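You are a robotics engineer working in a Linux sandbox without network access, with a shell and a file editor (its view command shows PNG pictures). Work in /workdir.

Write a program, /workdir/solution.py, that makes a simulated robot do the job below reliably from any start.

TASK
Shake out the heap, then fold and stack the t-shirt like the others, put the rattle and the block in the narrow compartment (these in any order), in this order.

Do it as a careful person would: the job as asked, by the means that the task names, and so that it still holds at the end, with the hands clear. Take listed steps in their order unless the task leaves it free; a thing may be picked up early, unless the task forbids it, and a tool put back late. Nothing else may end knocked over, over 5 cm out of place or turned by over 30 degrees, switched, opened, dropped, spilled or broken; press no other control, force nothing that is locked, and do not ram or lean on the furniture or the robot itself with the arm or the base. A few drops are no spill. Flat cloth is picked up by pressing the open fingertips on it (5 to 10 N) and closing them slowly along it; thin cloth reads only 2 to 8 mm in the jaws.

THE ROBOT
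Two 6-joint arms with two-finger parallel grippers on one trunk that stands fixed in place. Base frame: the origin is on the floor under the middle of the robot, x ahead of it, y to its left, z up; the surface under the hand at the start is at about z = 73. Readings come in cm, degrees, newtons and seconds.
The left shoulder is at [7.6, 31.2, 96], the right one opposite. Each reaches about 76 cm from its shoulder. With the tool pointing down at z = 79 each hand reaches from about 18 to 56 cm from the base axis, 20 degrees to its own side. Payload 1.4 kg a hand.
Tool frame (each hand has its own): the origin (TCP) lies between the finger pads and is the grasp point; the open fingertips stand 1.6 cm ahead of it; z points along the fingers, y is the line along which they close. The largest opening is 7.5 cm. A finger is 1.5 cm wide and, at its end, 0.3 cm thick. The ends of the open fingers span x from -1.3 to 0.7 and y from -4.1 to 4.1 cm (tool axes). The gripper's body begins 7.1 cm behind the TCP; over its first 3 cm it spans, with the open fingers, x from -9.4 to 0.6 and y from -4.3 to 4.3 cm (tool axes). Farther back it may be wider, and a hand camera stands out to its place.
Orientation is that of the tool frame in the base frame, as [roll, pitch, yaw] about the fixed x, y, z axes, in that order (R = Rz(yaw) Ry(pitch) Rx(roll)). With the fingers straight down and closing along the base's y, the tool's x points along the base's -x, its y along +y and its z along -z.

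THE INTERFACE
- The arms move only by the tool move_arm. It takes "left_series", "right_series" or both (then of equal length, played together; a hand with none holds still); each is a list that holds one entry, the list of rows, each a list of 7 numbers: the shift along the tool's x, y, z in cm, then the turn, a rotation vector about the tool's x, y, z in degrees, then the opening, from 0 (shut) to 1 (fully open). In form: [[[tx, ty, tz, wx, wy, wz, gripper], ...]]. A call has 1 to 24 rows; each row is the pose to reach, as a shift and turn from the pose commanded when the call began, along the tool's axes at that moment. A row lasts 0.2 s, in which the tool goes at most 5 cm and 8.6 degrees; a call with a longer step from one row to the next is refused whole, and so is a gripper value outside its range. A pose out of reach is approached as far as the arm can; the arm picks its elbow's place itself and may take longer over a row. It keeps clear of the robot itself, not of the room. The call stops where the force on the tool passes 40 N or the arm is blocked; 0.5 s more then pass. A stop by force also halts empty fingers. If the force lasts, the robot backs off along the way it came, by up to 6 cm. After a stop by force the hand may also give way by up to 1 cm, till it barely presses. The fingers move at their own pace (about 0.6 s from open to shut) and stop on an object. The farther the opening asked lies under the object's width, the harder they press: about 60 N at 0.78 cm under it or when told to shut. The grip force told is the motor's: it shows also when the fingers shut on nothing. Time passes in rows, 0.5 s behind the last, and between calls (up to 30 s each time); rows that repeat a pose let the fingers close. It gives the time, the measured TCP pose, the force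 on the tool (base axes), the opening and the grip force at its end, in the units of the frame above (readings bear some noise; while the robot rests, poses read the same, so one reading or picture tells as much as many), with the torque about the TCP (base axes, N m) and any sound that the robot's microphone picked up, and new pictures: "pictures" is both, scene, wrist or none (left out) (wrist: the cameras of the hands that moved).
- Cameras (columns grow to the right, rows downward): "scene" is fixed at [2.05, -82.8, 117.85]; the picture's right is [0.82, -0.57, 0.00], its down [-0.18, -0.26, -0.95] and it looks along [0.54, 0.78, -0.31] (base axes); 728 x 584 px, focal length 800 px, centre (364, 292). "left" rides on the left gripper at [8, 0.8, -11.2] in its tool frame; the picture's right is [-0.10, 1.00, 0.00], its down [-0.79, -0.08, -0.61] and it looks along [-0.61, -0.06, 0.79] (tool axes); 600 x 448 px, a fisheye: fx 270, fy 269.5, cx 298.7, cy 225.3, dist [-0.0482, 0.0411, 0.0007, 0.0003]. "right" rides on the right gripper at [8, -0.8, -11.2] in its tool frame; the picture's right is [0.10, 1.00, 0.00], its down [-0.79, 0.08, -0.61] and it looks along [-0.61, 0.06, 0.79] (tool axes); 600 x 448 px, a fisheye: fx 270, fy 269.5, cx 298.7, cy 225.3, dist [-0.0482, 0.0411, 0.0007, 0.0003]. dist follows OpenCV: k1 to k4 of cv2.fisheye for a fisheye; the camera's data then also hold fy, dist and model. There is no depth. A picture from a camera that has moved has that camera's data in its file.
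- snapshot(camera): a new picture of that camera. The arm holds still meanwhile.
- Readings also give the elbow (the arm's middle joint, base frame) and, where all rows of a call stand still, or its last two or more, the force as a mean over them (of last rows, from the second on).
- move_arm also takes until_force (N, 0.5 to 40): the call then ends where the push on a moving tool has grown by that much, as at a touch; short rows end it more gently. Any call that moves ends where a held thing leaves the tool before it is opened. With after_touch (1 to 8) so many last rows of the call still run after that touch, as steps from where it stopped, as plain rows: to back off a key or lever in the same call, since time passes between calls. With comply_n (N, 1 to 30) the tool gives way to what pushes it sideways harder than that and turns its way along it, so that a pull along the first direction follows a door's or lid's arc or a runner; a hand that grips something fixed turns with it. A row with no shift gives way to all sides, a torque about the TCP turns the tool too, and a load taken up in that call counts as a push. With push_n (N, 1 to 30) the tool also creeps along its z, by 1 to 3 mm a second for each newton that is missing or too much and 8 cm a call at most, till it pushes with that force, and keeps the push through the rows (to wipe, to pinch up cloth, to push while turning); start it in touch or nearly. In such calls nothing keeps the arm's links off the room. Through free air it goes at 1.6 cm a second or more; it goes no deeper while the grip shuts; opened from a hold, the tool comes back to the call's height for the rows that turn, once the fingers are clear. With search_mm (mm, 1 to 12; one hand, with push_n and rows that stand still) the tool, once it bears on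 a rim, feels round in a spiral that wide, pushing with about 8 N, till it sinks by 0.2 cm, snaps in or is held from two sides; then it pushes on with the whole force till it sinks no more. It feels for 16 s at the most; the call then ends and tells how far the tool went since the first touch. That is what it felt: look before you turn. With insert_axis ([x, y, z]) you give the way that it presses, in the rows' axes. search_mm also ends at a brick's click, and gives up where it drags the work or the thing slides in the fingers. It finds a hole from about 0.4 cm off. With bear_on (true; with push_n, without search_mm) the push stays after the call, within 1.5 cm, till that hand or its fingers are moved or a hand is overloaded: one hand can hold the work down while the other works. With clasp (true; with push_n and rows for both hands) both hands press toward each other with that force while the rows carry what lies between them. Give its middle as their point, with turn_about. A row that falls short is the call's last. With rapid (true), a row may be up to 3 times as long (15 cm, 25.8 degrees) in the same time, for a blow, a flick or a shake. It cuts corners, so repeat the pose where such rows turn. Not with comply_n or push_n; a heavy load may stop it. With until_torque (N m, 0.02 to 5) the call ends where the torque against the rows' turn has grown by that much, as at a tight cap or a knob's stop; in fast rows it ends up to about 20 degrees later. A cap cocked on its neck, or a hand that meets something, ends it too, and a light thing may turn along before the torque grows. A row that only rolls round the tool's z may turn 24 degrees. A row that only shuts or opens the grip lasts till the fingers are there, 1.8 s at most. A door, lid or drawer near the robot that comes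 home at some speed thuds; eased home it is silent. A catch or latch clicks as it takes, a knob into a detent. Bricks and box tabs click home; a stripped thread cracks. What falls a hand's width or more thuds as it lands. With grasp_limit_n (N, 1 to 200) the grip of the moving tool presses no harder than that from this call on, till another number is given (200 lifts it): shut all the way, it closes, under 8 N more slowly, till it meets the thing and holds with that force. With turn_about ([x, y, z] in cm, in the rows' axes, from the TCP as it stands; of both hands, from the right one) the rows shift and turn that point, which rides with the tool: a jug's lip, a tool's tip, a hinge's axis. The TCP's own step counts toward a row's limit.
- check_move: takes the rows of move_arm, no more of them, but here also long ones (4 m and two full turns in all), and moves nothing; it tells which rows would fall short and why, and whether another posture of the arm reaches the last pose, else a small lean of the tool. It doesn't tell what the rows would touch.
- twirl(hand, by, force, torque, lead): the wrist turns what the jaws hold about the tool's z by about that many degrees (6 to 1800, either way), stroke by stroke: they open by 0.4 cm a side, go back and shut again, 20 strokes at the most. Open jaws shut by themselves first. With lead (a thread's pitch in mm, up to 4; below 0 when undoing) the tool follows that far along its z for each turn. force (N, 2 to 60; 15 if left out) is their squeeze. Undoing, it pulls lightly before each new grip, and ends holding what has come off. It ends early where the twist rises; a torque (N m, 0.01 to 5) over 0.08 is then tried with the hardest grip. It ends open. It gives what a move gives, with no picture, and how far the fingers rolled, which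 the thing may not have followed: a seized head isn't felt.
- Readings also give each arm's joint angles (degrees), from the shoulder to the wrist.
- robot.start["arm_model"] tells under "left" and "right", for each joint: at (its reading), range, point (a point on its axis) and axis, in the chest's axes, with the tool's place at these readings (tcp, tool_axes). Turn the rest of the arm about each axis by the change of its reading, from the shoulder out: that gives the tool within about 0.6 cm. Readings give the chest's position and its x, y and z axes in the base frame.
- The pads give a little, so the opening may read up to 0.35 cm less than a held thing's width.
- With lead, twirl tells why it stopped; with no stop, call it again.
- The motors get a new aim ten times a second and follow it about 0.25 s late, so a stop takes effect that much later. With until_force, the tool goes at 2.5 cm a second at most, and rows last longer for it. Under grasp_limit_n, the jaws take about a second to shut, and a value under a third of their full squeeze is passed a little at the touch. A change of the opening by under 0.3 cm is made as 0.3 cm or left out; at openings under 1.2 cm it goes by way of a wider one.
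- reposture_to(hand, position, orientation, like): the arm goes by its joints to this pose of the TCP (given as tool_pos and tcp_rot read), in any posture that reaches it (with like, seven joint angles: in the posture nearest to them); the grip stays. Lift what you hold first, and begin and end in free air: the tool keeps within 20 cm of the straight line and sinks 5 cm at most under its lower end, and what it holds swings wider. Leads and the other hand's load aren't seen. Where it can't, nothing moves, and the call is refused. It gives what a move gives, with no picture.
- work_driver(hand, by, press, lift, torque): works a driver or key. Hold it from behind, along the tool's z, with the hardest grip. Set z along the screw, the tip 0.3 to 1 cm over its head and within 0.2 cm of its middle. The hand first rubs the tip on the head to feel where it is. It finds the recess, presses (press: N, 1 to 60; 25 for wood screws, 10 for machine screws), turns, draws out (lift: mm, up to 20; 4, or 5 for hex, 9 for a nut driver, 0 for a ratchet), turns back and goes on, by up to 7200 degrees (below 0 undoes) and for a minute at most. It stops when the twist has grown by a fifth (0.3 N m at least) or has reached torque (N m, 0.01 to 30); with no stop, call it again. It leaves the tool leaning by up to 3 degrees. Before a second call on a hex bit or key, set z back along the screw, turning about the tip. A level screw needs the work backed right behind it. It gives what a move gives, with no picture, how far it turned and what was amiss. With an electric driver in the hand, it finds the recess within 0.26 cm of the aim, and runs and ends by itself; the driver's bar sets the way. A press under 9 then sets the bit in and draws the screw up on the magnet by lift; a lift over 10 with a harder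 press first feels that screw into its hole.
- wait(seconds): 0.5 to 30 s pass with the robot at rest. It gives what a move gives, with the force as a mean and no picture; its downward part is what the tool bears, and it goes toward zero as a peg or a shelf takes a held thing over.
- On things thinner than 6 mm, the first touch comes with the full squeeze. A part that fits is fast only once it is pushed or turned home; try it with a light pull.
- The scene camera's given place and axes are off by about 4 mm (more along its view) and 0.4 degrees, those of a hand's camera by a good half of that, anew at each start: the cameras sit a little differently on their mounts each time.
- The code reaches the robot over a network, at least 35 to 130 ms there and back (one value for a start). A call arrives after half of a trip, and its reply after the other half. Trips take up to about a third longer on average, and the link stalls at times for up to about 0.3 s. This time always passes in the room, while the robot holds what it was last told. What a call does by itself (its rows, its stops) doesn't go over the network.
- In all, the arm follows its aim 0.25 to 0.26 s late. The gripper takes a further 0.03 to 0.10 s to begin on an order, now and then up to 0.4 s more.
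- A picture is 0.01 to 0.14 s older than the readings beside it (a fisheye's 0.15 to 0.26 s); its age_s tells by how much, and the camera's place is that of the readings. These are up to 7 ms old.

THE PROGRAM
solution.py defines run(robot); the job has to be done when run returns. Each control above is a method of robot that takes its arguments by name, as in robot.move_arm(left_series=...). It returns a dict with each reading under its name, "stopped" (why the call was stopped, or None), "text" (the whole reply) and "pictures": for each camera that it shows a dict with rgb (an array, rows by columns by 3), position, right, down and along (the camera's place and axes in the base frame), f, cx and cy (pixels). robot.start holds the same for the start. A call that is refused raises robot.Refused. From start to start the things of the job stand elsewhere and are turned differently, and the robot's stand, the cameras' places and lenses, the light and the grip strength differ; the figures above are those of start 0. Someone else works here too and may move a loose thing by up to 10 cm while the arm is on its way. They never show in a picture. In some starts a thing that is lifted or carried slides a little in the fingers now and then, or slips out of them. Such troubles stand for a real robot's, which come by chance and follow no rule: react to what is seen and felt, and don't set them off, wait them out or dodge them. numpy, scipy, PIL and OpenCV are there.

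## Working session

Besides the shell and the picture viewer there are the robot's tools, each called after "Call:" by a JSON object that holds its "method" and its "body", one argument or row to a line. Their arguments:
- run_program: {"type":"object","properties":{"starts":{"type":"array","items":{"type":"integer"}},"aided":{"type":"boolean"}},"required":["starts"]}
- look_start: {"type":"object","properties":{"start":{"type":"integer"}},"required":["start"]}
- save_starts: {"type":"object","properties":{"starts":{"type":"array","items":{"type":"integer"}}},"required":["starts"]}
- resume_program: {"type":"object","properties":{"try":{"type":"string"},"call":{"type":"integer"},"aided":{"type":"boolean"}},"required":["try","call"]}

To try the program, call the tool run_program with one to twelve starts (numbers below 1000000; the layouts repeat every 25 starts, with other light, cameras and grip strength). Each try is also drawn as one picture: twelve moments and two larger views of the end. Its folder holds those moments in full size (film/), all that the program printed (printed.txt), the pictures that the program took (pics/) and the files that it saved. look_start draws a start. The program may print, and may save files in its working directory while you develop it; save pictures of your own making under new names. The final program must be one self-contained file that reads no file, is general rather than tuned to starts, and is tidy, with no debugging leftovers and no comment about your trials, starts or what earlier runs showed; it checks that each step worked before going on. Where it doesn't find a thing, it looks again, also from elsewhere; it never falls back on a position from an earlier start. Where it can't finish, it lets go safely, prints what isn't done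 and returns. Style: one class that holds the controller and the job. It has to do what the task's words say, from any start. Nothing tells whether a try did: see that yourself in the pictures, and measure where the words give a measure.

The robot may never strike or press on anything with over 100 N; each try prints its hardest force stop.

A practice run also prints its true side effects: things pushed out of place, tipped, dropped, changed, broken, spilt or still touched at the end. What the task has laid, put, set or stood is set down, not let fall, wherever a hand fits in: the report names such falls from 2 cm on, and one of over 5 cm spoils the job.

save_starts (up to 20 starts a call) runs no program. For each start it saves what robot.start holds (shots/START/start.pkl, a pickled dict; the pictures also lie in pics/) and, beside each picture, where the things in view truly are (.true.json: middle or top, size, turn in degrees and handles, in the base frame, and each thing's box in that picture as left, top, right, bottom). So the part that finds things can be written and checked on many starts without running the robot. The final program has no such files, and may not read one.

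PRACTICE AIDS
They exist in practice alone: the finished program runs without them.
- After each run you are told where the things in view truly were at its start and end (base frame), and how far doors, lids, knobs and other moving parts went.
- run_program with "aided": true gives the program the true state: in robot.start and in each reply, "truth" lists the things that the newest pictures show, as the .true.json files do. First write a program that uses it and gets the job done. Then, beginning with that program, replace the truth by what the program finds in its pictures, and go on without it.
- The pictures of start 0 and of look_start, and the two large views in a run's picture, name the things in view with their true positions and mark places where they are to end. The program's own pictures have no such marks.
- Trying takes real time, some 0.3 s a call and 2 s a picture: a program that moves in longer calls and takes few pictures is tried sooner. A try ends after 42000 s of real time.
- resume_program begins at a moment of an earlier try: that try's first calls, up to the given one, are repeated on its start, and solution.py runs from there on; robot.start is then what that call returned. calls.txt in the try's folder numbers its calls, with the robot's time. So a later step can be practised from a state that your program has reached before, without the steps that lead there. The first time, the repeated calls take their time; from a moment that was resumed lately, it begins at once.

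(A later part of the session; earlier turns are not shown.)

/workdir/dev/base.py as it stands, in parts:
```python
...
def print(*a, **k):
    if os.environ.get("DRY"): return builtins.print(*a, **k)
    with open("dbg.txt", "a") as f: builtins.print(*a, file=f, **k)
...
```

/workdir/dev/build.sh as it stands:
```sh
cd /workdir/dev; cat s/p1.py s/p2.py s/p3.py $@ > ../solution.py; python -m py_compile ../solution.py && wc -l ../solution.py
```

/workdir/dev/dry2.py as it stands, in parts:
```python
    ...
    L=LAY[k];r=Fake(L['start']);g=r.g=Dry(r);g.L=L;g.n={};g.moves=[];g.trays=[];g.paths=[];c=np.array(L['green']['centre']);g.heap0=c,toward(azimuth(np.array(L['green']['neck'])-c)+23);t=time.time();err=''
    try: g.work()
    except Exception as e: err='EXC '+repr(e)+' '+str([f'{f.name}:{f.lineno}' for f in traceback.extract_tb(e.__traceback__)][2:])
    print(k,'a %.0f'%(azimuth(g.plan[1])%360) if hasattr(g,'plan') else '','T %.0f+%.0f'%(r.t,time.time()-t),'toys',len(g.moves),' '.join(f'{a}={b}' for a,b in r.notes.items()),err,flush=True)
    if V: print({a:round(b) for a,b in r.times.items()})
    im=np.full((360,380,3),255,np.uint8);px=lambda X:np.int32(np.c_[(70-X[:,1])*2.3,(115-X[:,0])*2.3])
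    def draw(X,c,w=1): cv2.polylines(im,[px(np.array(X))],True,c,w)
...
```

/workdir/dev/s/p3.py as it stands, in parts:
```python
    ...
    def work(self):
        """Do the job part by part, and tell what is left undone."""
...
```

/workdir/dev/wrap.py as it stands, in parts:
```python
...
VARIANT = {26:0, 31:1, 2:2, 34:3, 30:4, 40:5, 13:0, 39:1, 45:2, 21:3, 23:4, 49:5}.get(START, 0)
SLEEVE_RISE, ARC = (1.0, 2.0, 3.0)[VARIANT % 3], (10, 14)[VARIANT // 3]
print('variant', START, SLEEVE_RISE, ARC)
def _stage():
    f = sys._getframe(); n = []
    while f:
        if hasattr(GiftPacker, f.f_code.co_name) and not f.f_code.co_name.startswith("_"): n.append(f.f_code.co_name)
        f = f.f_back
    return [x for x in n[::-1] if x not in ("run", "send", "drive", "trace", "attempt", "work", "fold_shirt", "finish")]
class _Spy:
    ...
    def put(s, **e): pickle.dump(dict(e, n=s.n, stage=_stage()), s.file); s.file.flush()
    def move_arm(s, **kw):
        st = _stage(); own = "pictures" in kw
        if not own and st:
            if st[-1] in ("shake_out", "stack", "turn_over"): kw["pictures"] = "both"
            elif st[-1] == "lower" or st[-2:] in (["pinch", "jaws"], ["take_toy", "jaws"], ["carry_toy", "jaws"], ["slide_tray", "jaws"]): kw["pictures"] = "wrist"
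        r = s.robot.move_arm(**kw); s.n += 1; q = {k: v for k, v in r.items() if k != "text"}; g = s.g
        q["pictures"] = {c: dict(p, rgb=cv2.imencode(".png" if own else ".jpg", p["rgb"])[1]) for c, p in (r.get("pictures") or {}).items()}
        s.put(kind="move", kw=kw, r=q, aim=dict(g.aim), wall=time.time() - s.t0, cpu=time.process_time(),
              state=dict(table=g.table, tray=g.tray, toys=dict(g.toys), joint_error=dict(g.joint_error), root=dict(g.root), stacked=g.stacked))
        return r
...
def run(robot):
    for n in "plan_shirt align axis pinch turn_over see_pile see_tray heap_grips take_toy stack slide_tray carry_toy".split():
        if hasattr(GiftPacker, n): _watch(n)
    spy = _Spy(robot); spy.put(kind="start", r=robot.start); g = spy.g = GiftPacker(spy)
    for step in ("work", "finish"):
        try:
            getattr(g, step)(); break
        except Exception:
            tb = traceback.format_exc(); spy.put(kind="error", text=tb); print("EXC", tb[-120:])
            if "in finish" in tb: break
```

View /tmp/v.png

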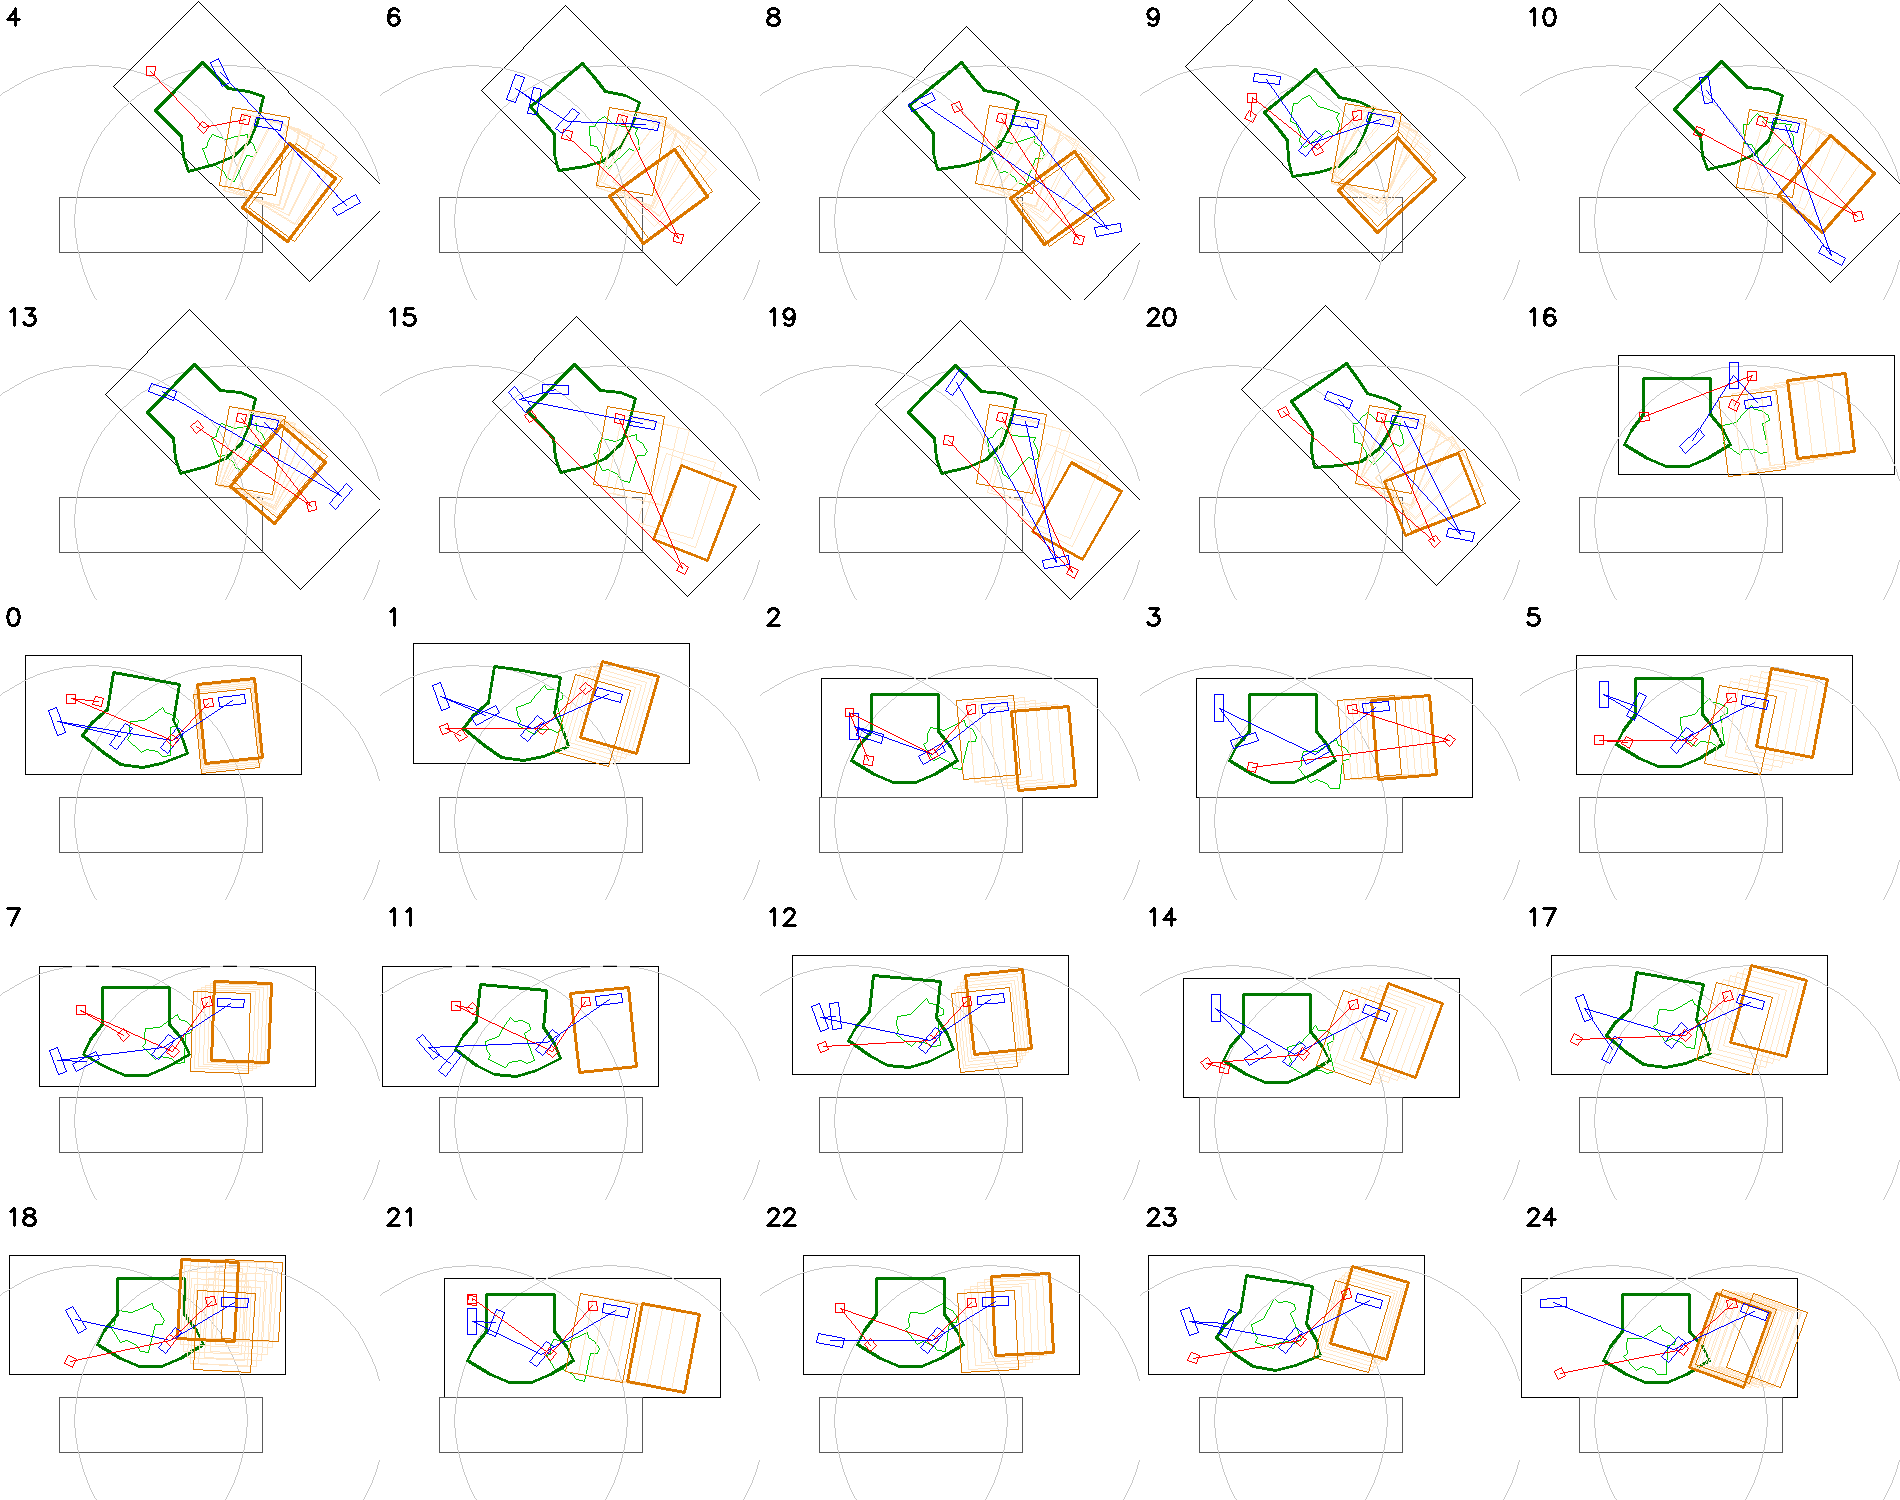

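```bash
cd /workdir/dev; python - <<'E'
t=open('wrap.py').read().split('\n')
t=[l for l in t if not l.startswith(('START','VARIANT','SLEEVE_RISE',"print('variant"))]
t='\n'.join(t).replace('"work", "fold_shirt", "finish")','"work", "stack_shirt", "spread", "fill_compartment")')
i=t.index('    for step in ("work", "finish")')
t=t[:i]+'''    try:
        g.work()
    except Exception:
        tb = traceback.format_exc(); spy.put(kind="error", text=tb); print("EXC", tb[-400:])
'''
t=t.replace('st[-1] in ("shake_out", "stack", "turn_over")','st[-1] in ("shake_out", "shake", "stack", "turn_over")')
open('wrap.py','w').write(t)
E
bash build.sh wrap.py
```

```text
1507 ../solution.py
```

Call:
{"method": "run_program", "body": {
  "starts": [29,56,33,59,38,44,70,51,43,48,74,28],
  "aided": true
}}

```text
start 29: the program ran to its end; ended at 440 s after 228 calls; force stops 0; side effects: none; picture: runs/022_start29/film.png
truly, at the start (base frame, cm): green baby t-shirt middle [35.3, -29.7, 75.3], its own corners (two of the hem, then the upper outer ends) [[26.6, -27.1, 73.2], [29.8, -35.7, 74.5], [35.8, -40.1, 74.1], [37.2, -19.2, 73.1]], the middle of its top edge [43.0, -38.0, 74.5], 24% lying open; rattle middle [70.5, -25.7, 74.6], turned -153.0 degrees; narrow compartment top [28.4, -63.4, 73.6], turned -127.0 degrees; block middle [71.0, 4.5, 74.9], turned -92.0 degrees; folded baby t-shirt middle [14.0, -53.0, 76.6], turned -126.0 degrees; folded baby t-shirt middle [15.0, -52.7, 74.6], turned -128.0 degrees; wooden gift tray middle [18.1, -55.6, 74.3], turned -127.0 degrees
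truly, at the end (base frame, cm): green baby t-shirt middle [14.9, -56.6, 79.0], its own corners (two of the hem, then the upper outer ends) [[22.3, -59.2, 78.7], [18.4, -63.9, 78.4], [18.9, -57.9, 78.5], [18.2, -51.9, 78.7]], the middle of its top edge [23.2, -61.7, 77.7], 29% lying open; rattle middle [27.7, -68.9, 75.2], turned 54.0 degrees; narrow compartment top [29.4, -66.4, 73.6], turned -126.0 degrees; block middle [33.2, -60.7, 75.5], turned 145.0 degrees; folded baby t-shirt middle [14.8, -56.3, 76.6], turned -125.0 degrees; folded baby t-shirt middle [15.8, -55.9, 74.6], turned -128.0 degrees; wooden gift tray middle [19.0, -58.8, 74.3], turned -126.0 degrees
truly, parts that move: light switch rocker turns from -7 (shut) to 7 (open) degrees: -7 at the start, -7 to -7 on the way, -7 at the end
pack_toys: a move was stopped: stopped in row 1 (right hand): the held thing left the tool; the commanded pose is now the measured one

start 56: the program ran to its end; ended at 438 s after 218 calls; force stops 0; side effects: baby tee is still touched; picture: runs/022_start56/film.png
truly, at the start (base frame, cm): green baby t-shirt middle [41.0, -31.5, 75.3], its own corners (two of the hem, then the upper outer ends) [[33.8, -25.9, 73.2], [33.7, -35.0, 74.5], [37.7, -41.3, 74.1], [46.6, -22.3, 73.1]], the middle of its top edge [45.2, -41.9, 74.5], 24% lying open; rattle middle [58.0, 2.8, 74.6], turned -12.0 degrees; narrow compartment top [24.0, -61.8, 73.6], turned -144.0 degrees; block middle [43.2, -11.3, 74.9], turned -13.0 degrees; folded baby t-shirt middle [13.3, -47.6, 76.6], turned -143.0 degrees; folded baby t-shirt middle [13.9, -47.7, 74.6], turned -145.0 degrees; wooden gift tray middle [16.5, -51.3, 74.3], turned -144.0 degrees
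truly, at the end (base frame, cm): green baby t-shirt middle [15.4, -50.8, 78.9], its own corners (two of the hem, then the upper outer ends) [[21.8, -56.1, 79.3], [17.7, -60.4, 78.8], [18.6, -51.8, 80.3], [18.2, -52.4, 78.1]], the middle of its top edge [21.5, -56.9, 79.3], 28% lying open; rattle middle [23.1, -66.4, 75.2], turned -142.0 degrees; narrow compartment top [26.5, -64.6, 73.6], turned -142.0 degrees; block middle [30.9, -60.0, 75.5], turned -37.0 degrees; folded baby t-shirt middle [15.4, -50.8, 76.6], turned -141.0 degrees; folded baby t-shirt middle [16.0, -50.9, 74.6], turned -144.0 degrees; wooden gift tray middle [18.6, -54.4, 74.3], turned -142.0 degrees
truly, parts that move: light switch rocker turns from -7 (shut) to 7 (open) degrees: -7 at the start, -7 to -7 on the way, -7 at the end

start 33: the program ran to its end; ended at 407 s after 191 calls; force stops 0; side effects: none; picture: runs/022_start33/film.png
truly, at the start (base frame, cm): green baby t-shirt middle [33.4, -42.1, 75.3], its own corners (two of the hem, then the upper outer ends) [[24.5, -40.2, 73.2], [28.5, -48.4, 74.5], [34.8, -52.4, 74.1], [34.4, -31.4, 73.1]], the middle of its top edge [41.8, -49.6, 74.5], 24% lying open; rattle middle [57.6, -0.3, 74.6], turned 117.0 degrees; narrow compartment top [23.4, -70.6, 73.6], turned -144.0 degrees; block middle [55.5, -15.6, 74.9], turned 109.0 degrees; folded baby t-shirt middle [12.6, -56.5, 76.6], turned -143.0 degrees; folded baby t-shirt middle [13.3, -56.6, 74.6], turned -145.0 degrees; wooden gift tray middle [15.8, -60.2, 74.3], turned -144.0 degrees
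truly, at the end (base frame, cm): green baby t-shirt middle [11.5, -60.1, 78.8], its own corners (two of the hem, then the upper outer ends) [[16.3, -59.9, 79.1], [8.2, -72.5, 76.1], [12.8, -65.3, 79.2], [13.5, -63.5, 78.6]], the middle of its top edge [18.3, -66.6, 77.7], 31% lying open; rattle middle [20.4, -74.9, 75.2], turned -143.0 degrees; narrow compartment top [23.2, -72.8, 73.6], turned -144.0 degrees; block middle [28.2, -69.1, 75.5], turned 51.0 degrees; folded baby t-shirt middle [12.4, -58.7, 76.6], turned -142.0 degrees; folded baby t-shirt middle [13.0, -58.8, 74.6], turned -145.0 degrees; wooden gift tray middle [15.6, -62.5, 74.3], turned -144.0 degrees
truly, parts that move: light switch rocker turns from -7 (shut) to 7 (open) degrees: -7 at the start, -7 to -7 on the way, -7 at the end

start 59: the program ran to its end; ended at 375 s after 184 calls; force stops 0; side effects: baby tee is still touched; picture: runs/022_start59/film.png
truly, at the start (base frame, cm): green baby t-shirt middle [49.6, -5.7, 75.3], its own corners (two of the hem, then the upper outer ends) [[43.4, 1.0, 73.2], [41.9, -8.0, 74.5], [44.8, -14.9, 74.1], [56.6, 2.4, 73.1]], the middle of its top edge [52.1, -16.7, 74.5], 24% lying open; rattle middle [67.6, 14.9, 74.6], turned -97.0 degrees; narrow compartment top [30.0, -47.1, 73.6], turned -138.0 degrees; block middle [51.2, 21.8, 74.9], turned 148.0 degrees; folded baby t-shirt middle [18.0, -34.1, 76.6], turned -137.0 degrees; folded baby t-shirt middle [18.7, -34.1, 74.6], turned -140.0 degrees; wooden gift tray middle [21.5, -37.5, 74.3], turned -138.0 degrees
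truly, at the end (base frame, cm): green baby t-shirt middle [20.4, -36.2, 78.7], its own corners (two of the hem, then the upper outer ends) [[26.5, -40.2, 78.5], [18.6, -49.2, 74.7], [20.9, -41.2, 78.2], [22.0, -38.2, 79.1]], the middle of its top edge [28.5, -42.0, 79.2], 31% lying open; rattle middle [30.8, -50.9, 75.2], turned 44.0 degrees; narrow compartment top [33.6, -48.2, 73.6], turned -137.0 degrees; block middle [38.0, -43.2, 75.5], turned 15.0 degrees; folded baby t-shirt middle [21.2, -35.6, 76.6], turned -135.0 degrees; folded baby t-shirt middle [22.0, -35.6, 74.6], turned -138.0 degrees; wooden gift tray middle [24.8, -38.8, 74.3], turned -137.0 degrees
truly, parts that move: light switch rocker turns from -7 (shut) to 7 (open) degrees: -7 at the start, -7 to -7 on the way, -7 at the end

start 38: the program ran to its end; ended at 414 s after 181 calls; force stops 0; side effects: none; picture: runs/022_start38/film.png
truly, at the start (base frame, cm): green baby t-shirt middle [39.8, -33.7, 75.3], its own corners (two of the hem, then the upper outer ends) [[31.2, -31.1, 73.2], [34.4, -39.6, 74.6], [40.4, -44.1, 74.2], [41.7, -23.1, 73.1]], the middle of its top edge [47.6, -41.9, 74.5], 24% lying open; rattle middle [62.1, -0.6, 74.6], turned 71.0 degrees; narrow compartment top [36.0, -59.3, 73.6], turned -130.0 degrees; block middle [46.8, -15.6, 74.9], turned -51.0 degrees; folded baby t-shirt middle [22.3, -48.1, 76.6], turned -129.0 degrees; folded baby t-shirt middle [23.2, -47.9, 74.6], turned -132.0 degrees; wooden gift tray middle [26.2, -51.0, 74.3], turned -130.0 degrees
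truly, at the end (base frame, cm): green baby t-shirt middle [24.7, -49.5, 78.9], its own corners (two of the hem, then the upper outer ends) [[30.8, -52.7, 79.1], [27.7, -56.1, 79.2], [24.8, -50.6, 78.2], [29.6, -47.4, 78.8]], the middle of its top edge [32.0, -55.2, 78.3], 30% lying open; rattle middle [37.4, -62.3, 75.2], turned -129.0 degrees; narrow compartment top [39.3, -59.7, 73.6], turned -129.0 degrees; block middle [42.9, -54.6, 75.5], turned -129.0 degrees; folded baby t-shirt middle [25.3, -48.8, 76.6], turned -128.0 degrees; folded baby t-shirt middle [26.3, -48.5, 74.6], turned -131.0 degrees; wooden gift tray middle [29.3, -51.5, 74.3], turned -129.0 degrees
truly, parts that move: light switch rocker turns from -7 (shut) to 7 (open) degrees: -7 at the start, -7 to -7 on the way, -7 at the end

start 44: the program ran to its end; ended at 408 s after 198 calls; force stops 0; side effects: none; picture: runs/022_start44/film.png
truly, at the start (base frame, cm): green baby t-shirt middle [36.6, -39.6, 75.3], its own corners (two of the hem, then the upper outer ends) [[29.1, -34.4, 73.2], [29.5, -43.5, 74.5], [33.9, -49.6, 74.1], [41.6, -30.1, 73.1]], the middle of its top edge [41.4, -49.7, 74.5], 24% lying open; rattle middle [66.1, -15.3, 74.6], turned -34.0 degrees; narrow compartment top [21.3, -74.3, 73.6], turned -120.0 degrees; block middle [41.0, -12.0, 74.9], turned -97.0 degrees; folded baby t-shirt middle [5.8, -65.7, 76.6], turned -119.0 degrees; folded baby t-shirt middle [6.7, -65.2, 74.6], turned -122.0 degrees; wooden gift tray middle [10.2, -67.8, 74.3], turned -120.0 degrees
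truly, at the end (base frame, cm): green baby t-shirt middle [3.3, -66.3, 78.5], its own corners (two of the hem, then the upper outer ends) [[9.4, -66.3, 78.9], [0.9, -75.4, 76.1], [6.2, -72.9, 77.8], [7.7, -64.3, 78.9]], the middle of its top edge [14.2, -71.2, 77.8], 38% lying open; rattle middle [19.7, -77.9, 75.2], turned -122.0 degrees; narrow compartment top [21.5, -74.4, 73.6], turned -121.0 degrees; block middle [24.5, -68.8, 75.5], turned -121.0 degrees; folded baby t-shirt middle [6.1, -65.6, 76.6], turned -120.0 degrees
truly, parts that move: light switch rocker turns from -7 (shut) to 7 (open) degrees: -7 at the start, -7 to -7 on the way, -7 at the end
Not done: folding and stacking the shirt neatly (the shirt's edges are off those of the pile).

start 70: the program ran to its end; ended at 404 s after 269 calls; force stops 1, the hardest at 40 N; side effects: none; picture: runs/022_start70/film.png
truly, at the start (base frame, cm): green baby t-shirt middle [42.9, -33.2, 75.3], its own corners (two of the hem, then the upper outer ends) [[35.5, -27.9, 73.2], [35.9, -37.1, 74.5], [40.1, -43.2, 74.1], [48.1, -23.8, 73.1]], the middle of its top edge [47.6, -43.4, 74.5], 24% lying open; rattle middle [58.5, -16.2, 74.6], turned -109.0 degrees; narrow compartment top [22.1, -68.9, 73.6], turned -159.0 degrees; block middle [53.3, 7.6, 74.9], turned 27.0 degrees; folded baby t-shirt middle [15.4, -52.5, 76.6], turned -158.0 degrees; folded baby t-shirt middle [15.8, -52.5, 74.6], turned -160.0 degrees; wooden gift tray middle [17.5, -56.9, 74.3], turned -159.0 degrees
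truly, at the end (base frame, cm): green baby t-shirt middle [42.9, -33.2, 75.3], its own corners (two of the hem, then the upper outer ends) [[35.5, -27.9, 73.2], [35.9, -37.1, 74.5], [40.1, -43.2, 74.1], [48.1, -23.8, 73.1]], the middle of its top edge [47.6, -43.4, 74.5], 24% lying open; rattle middle [58.5, -16.2, 74.6], turned -109.0 degrees; narrow compartment top [22.8, -72.1, 73.6], turned -159.0 degrees; block middle [-2.9, -57.6, 74.9], turned -159.0 degrees
truly, parts that move: light switch rocker turns from -7 (shut) to 7 (open) degrees: -7 at the start, -7 to -7 on the way, -7 at the end
make_room: a move was stopped: stopped in row 1 (right hand): the force on the tool passed its limit at 40 N (the readings are from after the stop); the commanded pose is now the measured one
make_room: the block was not found
make_room: the block was not found
make_room: the block was not found
Not done: folding and stacking the shirt neatly (the block was not found).
pack_toys: the block was not found
pack_toys: the block was not found
pack_toys: the block was not found
pack_toys: the block was not found
pack_toys: the block was not found
pack_toys: the block was not found
Not done: putting the toys in the compartment (the block was not found).
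bring_tray: the tray did not get to its place
bring_tray: the tray did not get to its place
Not done: putting the tray back (the tray did not get to its place).

start 51: the program ran to its end; ended at 530 s after 246 calls; force stops 2, the hardest at 40 N; side effects: none; picture: runs/022_start51/film.png
truly, at the start (base frame, cm): green baby t-shirt middle [53.4, -0.4, 75.3], its own corners (two of the hem, then the upper outer ends) [[45.0, -3.9, 73.2], [52.9, -8.5, 74.5], [60.4, -8.2, 74.1], [48.2, 9.0, 73.1]], the middle of its top edge [64.5, -1.9, 74.5], 24% lying open; rattle middle [51.9, 24.1, 74.6], turned 118.0 degrees; narrow compartment top [67.8, -37.7, 73.6], turned -106.0 degrees; block middle [43.0, 34.8, 74.9], turned -144.0 degrees; folded baby t-shirt middle [50.7, -33.2, 76.6], turned -105.0 degrees; folded baby t-shirt middle [51.0, -32.8, 74.6], turned -108.0 degrees
truly, at the end (base frame, cm): green baby t-shirt middle [53.5, 1.9, 73.8], its own corners (two of the hem, then the upper outer ends) [[47.3, 24.9, 74.5], [40.9, -0.8, 73.1], [55.0, -6.8, 73.3], [45.4, 3.4, 73.1]], the middle of its top edge [54.2, -11.6, 73.2], 50% lying open; rattle middle [67.4, -42.5, 75.2], turned 74.0 degrees; narrow compartment top [67.8, -37.7, 73.6], turned -106.0 degrees; block middle [68.2, -30.8, 75.5], turned 46.0 degrees; folded baby t-shirt middle [50.6, -33.2, 76.6], turned -105.0 degrees; folded baby t-shirt middle [51.0, -32.8, 74.6], turned -108.0 degrees; wooden gift tray middle [55.4, -34.1, 74.3], turned -106.0 degrees
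truly, parts that move: light switch rocker turns from -7 (shut) to 7 (open) degrees: -7 at the start, -7 to -7 on the way, -7 at the end
spread: the shirt does not lie open
spread: the shirt does not lie open
spread: a move was stopped: stopped in row 4 (left hand): the force on the tool passed its limit at 40 N (the readings are from after the stop); the commanded pose is now the measured one
spread: the shirt did not fall open
Not done: folding and stacking the shirt neatly (the shirt did not fall open).

start 43: the program ran to its end; ended at 431 s after 212 calls; force stops 0; side effects: none; picture: runs/022_start43/film.png
truly, at the start (base frame, cm): green baby t-shirt middle [47.2, 10.0, 75.3], its own corners (two of the hem, then the upper outer ends) [[38.1, 11.0, 73.2], [42.8, 3.2, 74.5], [49.6, -0.1, 74.1], [47.1, 20.7, 73.1]], the middle of its top edge [56.2, 3.3, 74.5], 24% lying open; rattle middle [49.8, 37.0, 74.6], turned 31.0 degrees; narrow compartment top [71.1, -21.2, 73.6], turned -93.0 degrees; block middle [31.7, 39.4, 74.9], turned 151.0 degrees; folded baby t-shirt middle [53.3, -20.7, 76.6], turned -92.0 degrees; folded baby t-shirt middle [53.9, -20.2, 74.6], turned -94.0 degrees; wooden gift tray middle [58.2, -20.5, 74.3], turned -93.0 degrees
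truly, at the end (base frame, cm): green baby t-shirt middle [52.2, -21.2, 79.0], its own corners (two of the hem, then the upper outer ends) [[61.1, -16.6, 80.2], [58.9, -23.2, 78.8], [52.9, -20.0, 78.8], [55.3, -19.7, 79.0]], the middle of its top edge [60.8, -20.3, 79.9], 29% lying open; rattle middle [70.5, -26.2, 75.2], turned -91.0 degrees; narrow compartment top [70.7, -21.8, 73.6], turned -91.0 degrees; block middle [70.6, -15.8, 75.5], turned 14.0 degrees; folded baby t-shirt middle [52.9, -21.8, 76.6], turned -90.0 degrees; folded baby t-shirt middle [53.5, -21.2, 74.6], turned -93.0 degrees; wooden gift tray middle [57.8, -21.5, 74.3], turned -91.0 degrees
truly, parts that move: light switch rocker turns from -7 (shut) to 7 (open) degrees: -7 at the start, -7 to -7 on the way, -7 at the end

start 48: the program ran to its end; ended at 397 s after 197 calls; force stops 0; side effects: none; picture: runs/022_start48/film.png
truly, at the start (base frame, cm): green baby t-shirt middle [47.5, 10.5, 75.3], its own corners (two of the hem, then the upper outer ends) [[39.7, 5.8, 73.2], [48.2, 2.5, 74.5], [55.6, 3.9, 74.1], [41.0, 19.0, 73.1]], the middle of its top edge [58.8, 10.7, 74.5], 24% lying open; rattle middle [48.3, 32.0, 74.6], turned 156.0 degrees; narrow compartment top [65.2, -33.3, 73.6], turned -106.0 degrees; block middle [33.2, 46.7, 74.9], turned -21.0 degrees; folded baby t-shirt middle [48.1, -28.9, 76.6], turned -105.0 degrees; folded baby t-shirt middle [48.5, -28.5, 74.6], turned -107.0 degrees
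truly, at the end (base frame, cm): green baby t-shirt middle [48.2, -28.6, 78.9], its own corners (two of the hem, then the upper outer ends) [[56.6, -28.8, 78.7], [52.7, -33.3, 78.7], [54.6, -30.6, 78.5], [50.0, -29.8, 78.2]], the middle of its top edge [57.9, -28.1, 78.4], 29% lying open; rattle middle [64.4, -36.1, 75.2], turned -105.0 degrees; narrow compartment top [64.8, -32.1, 73.6], turned -105.0 degrees; block middle [65.7, -24.9, 75.5], turned 137.0 degrees; folded baby t-shirt middle [47.5, -28.0, 76.6], turned -103.0 degrees; folded baby t-shirt middle [47.9, -27.6, 74.6], turned -106.0 degrees; wooden gift tray middle [52.3, -28.9, 74.3], turned -105.0 degrees
truly, parts that move: light switch rocker turns from -7 (shut) to 7 (open) degrees: -7 at the start, -7 to -7 on the way, -7 at the end

start 74: the program ran to its end; ended at 411 s after 196 calls; force stops 0; side effects: none; picture: runs/022_start74/film.png
truly, at the start (base frame, cm): green baby t-shirt middle [36.6, 13.3, 75.3], its own corners (two of the hem, then the upper outer ends) [[27.5, 12.5, 73.2], [33.7, 5.8, 74.5], [40.9, 3.9, 74.1], [34.4, 23.9, 73.1]], the middle of its top edge [46.8, 8.6, 74.5], 24% lying open; rattle middle [57.3, 55.4, 74.6], turned 93.0 degrees; narrow compartment top [53.1, -25.8, 73.6], turned -110.0 degrees; block middle [26.6, 52.6, 74.9], turned 27.0 degrees; folded baby t-shirt middle [36.3, -20.0, 76.6], turned -109.0 degrees; folded baby t-shirt middle [36.6, -19.7, 74.6], turned -112.0 degrees; wooden gift tray middle [41.0, -21.3, 74.3], turned -110.0 degrees
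truly, at the end (base frame, cm): green baby t-shirt middle [35.8, -20.7, 78.9], its own corners (two of the hem, then the upper outer ends) [[45.1, -20.5, 79.1], [41.1, -28.2, 79.0], [37.1, -17.9, 79.8], [35.4, -17.3, 78.1]], the middle of its top edge [45.3, -23.2, 78.3], 31% lying open; rattle middle [51.5, -30.2, 75.2], turned 71.0 degrees; narrow compartment top [52.8, -26.5, 73.6], turned -109.0 degrees; block middle [54.7, -20.6, 75.5], turned -79.0 degrees; folded baby t-shirt middle [36.0, -21.0, 76.6], turned -108.0 degrees; folded baby t-shirt middle [36.3, -20.7, 74.6], turned -111.0 degrees; wooden gift tray middle [40.7, -22.2, 74.3], turned -109.0 degrees
truly, parts that move: light switch rocker turns from -7 (shut) to 7 (open) degrees: -7 at the start, -7 to -7 on the way, -7 at the end

start 28: the program ran to its end; ended at 400 s after 205 calls; force stops 0; side effects: none; picture: runs/022_start28/film.png
truly, at the start (base frame, cm): green baby t-shirt middle [30.7, -10.5, 75.3], its own corners (two of the hem, then the upper outer ends) [[21.6, -10.7, 73.2], [27.3, -17.8, 74.5], [34.4, -20.2, 74.1], [29.3, 0.1, 73.1]], the middle of its top edge [40.6, -15.9, 74.5], 24% lying open; rattle middle [40.9, 24.5, 74.6], turned 109.0 degrees; narrow compartment top [55.1, -43.7, 73.6], turned -85.0 degrees; block middle [29.3, 21.2, 74.9], turned 170.0 degrees; folded baby t-shirt middle [37.4, -45.6, 76.6], turned -84.0 degrees; folded baby t-shirt middle [37.9, -44.8, 74.6], turned -86.0 degrees; wooden gift tray middle [42.2, -44.8, 74.3], turned -85.0 degrees
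truly, at the end (base frame, cm): green baby t-shirt middle [36.0, -44.2, 78.7], its own corners (two of the hem, then the upper outer ends) [[45.0, -39.6, 79.7], [45.8, -54.1, 78.7], [36.9, -39.2, 80.1], [34.7, -41.6, 78.1]], the middle of its top edge [44.9, -41.7, 79.2], 32% lying open; rattle middle [54.1, -47.0, 75.2], turned -85.0 degrees; narrow compartment top [54.8, -42.9, 73.6], turned -85.0 degrees; block middle [53.1, -36.6, 75.5], turned -174.0 degrees; folded baby t-shirt middle [37.2, -44.8, 76.6], turned -84.0 degrees; folded baby t-shirt middle [37.7, -44.0, 74.6], turned -87.0 degrees; wooden gift tray middle [42.0, -44.0, 74.3], turned -85.0 degrees
truly, parts that move: light switch rocker turns from -7 (shut) to 7 (open) degrees: -7 at the start, -7 to -7 on the way, -7 at the end
```

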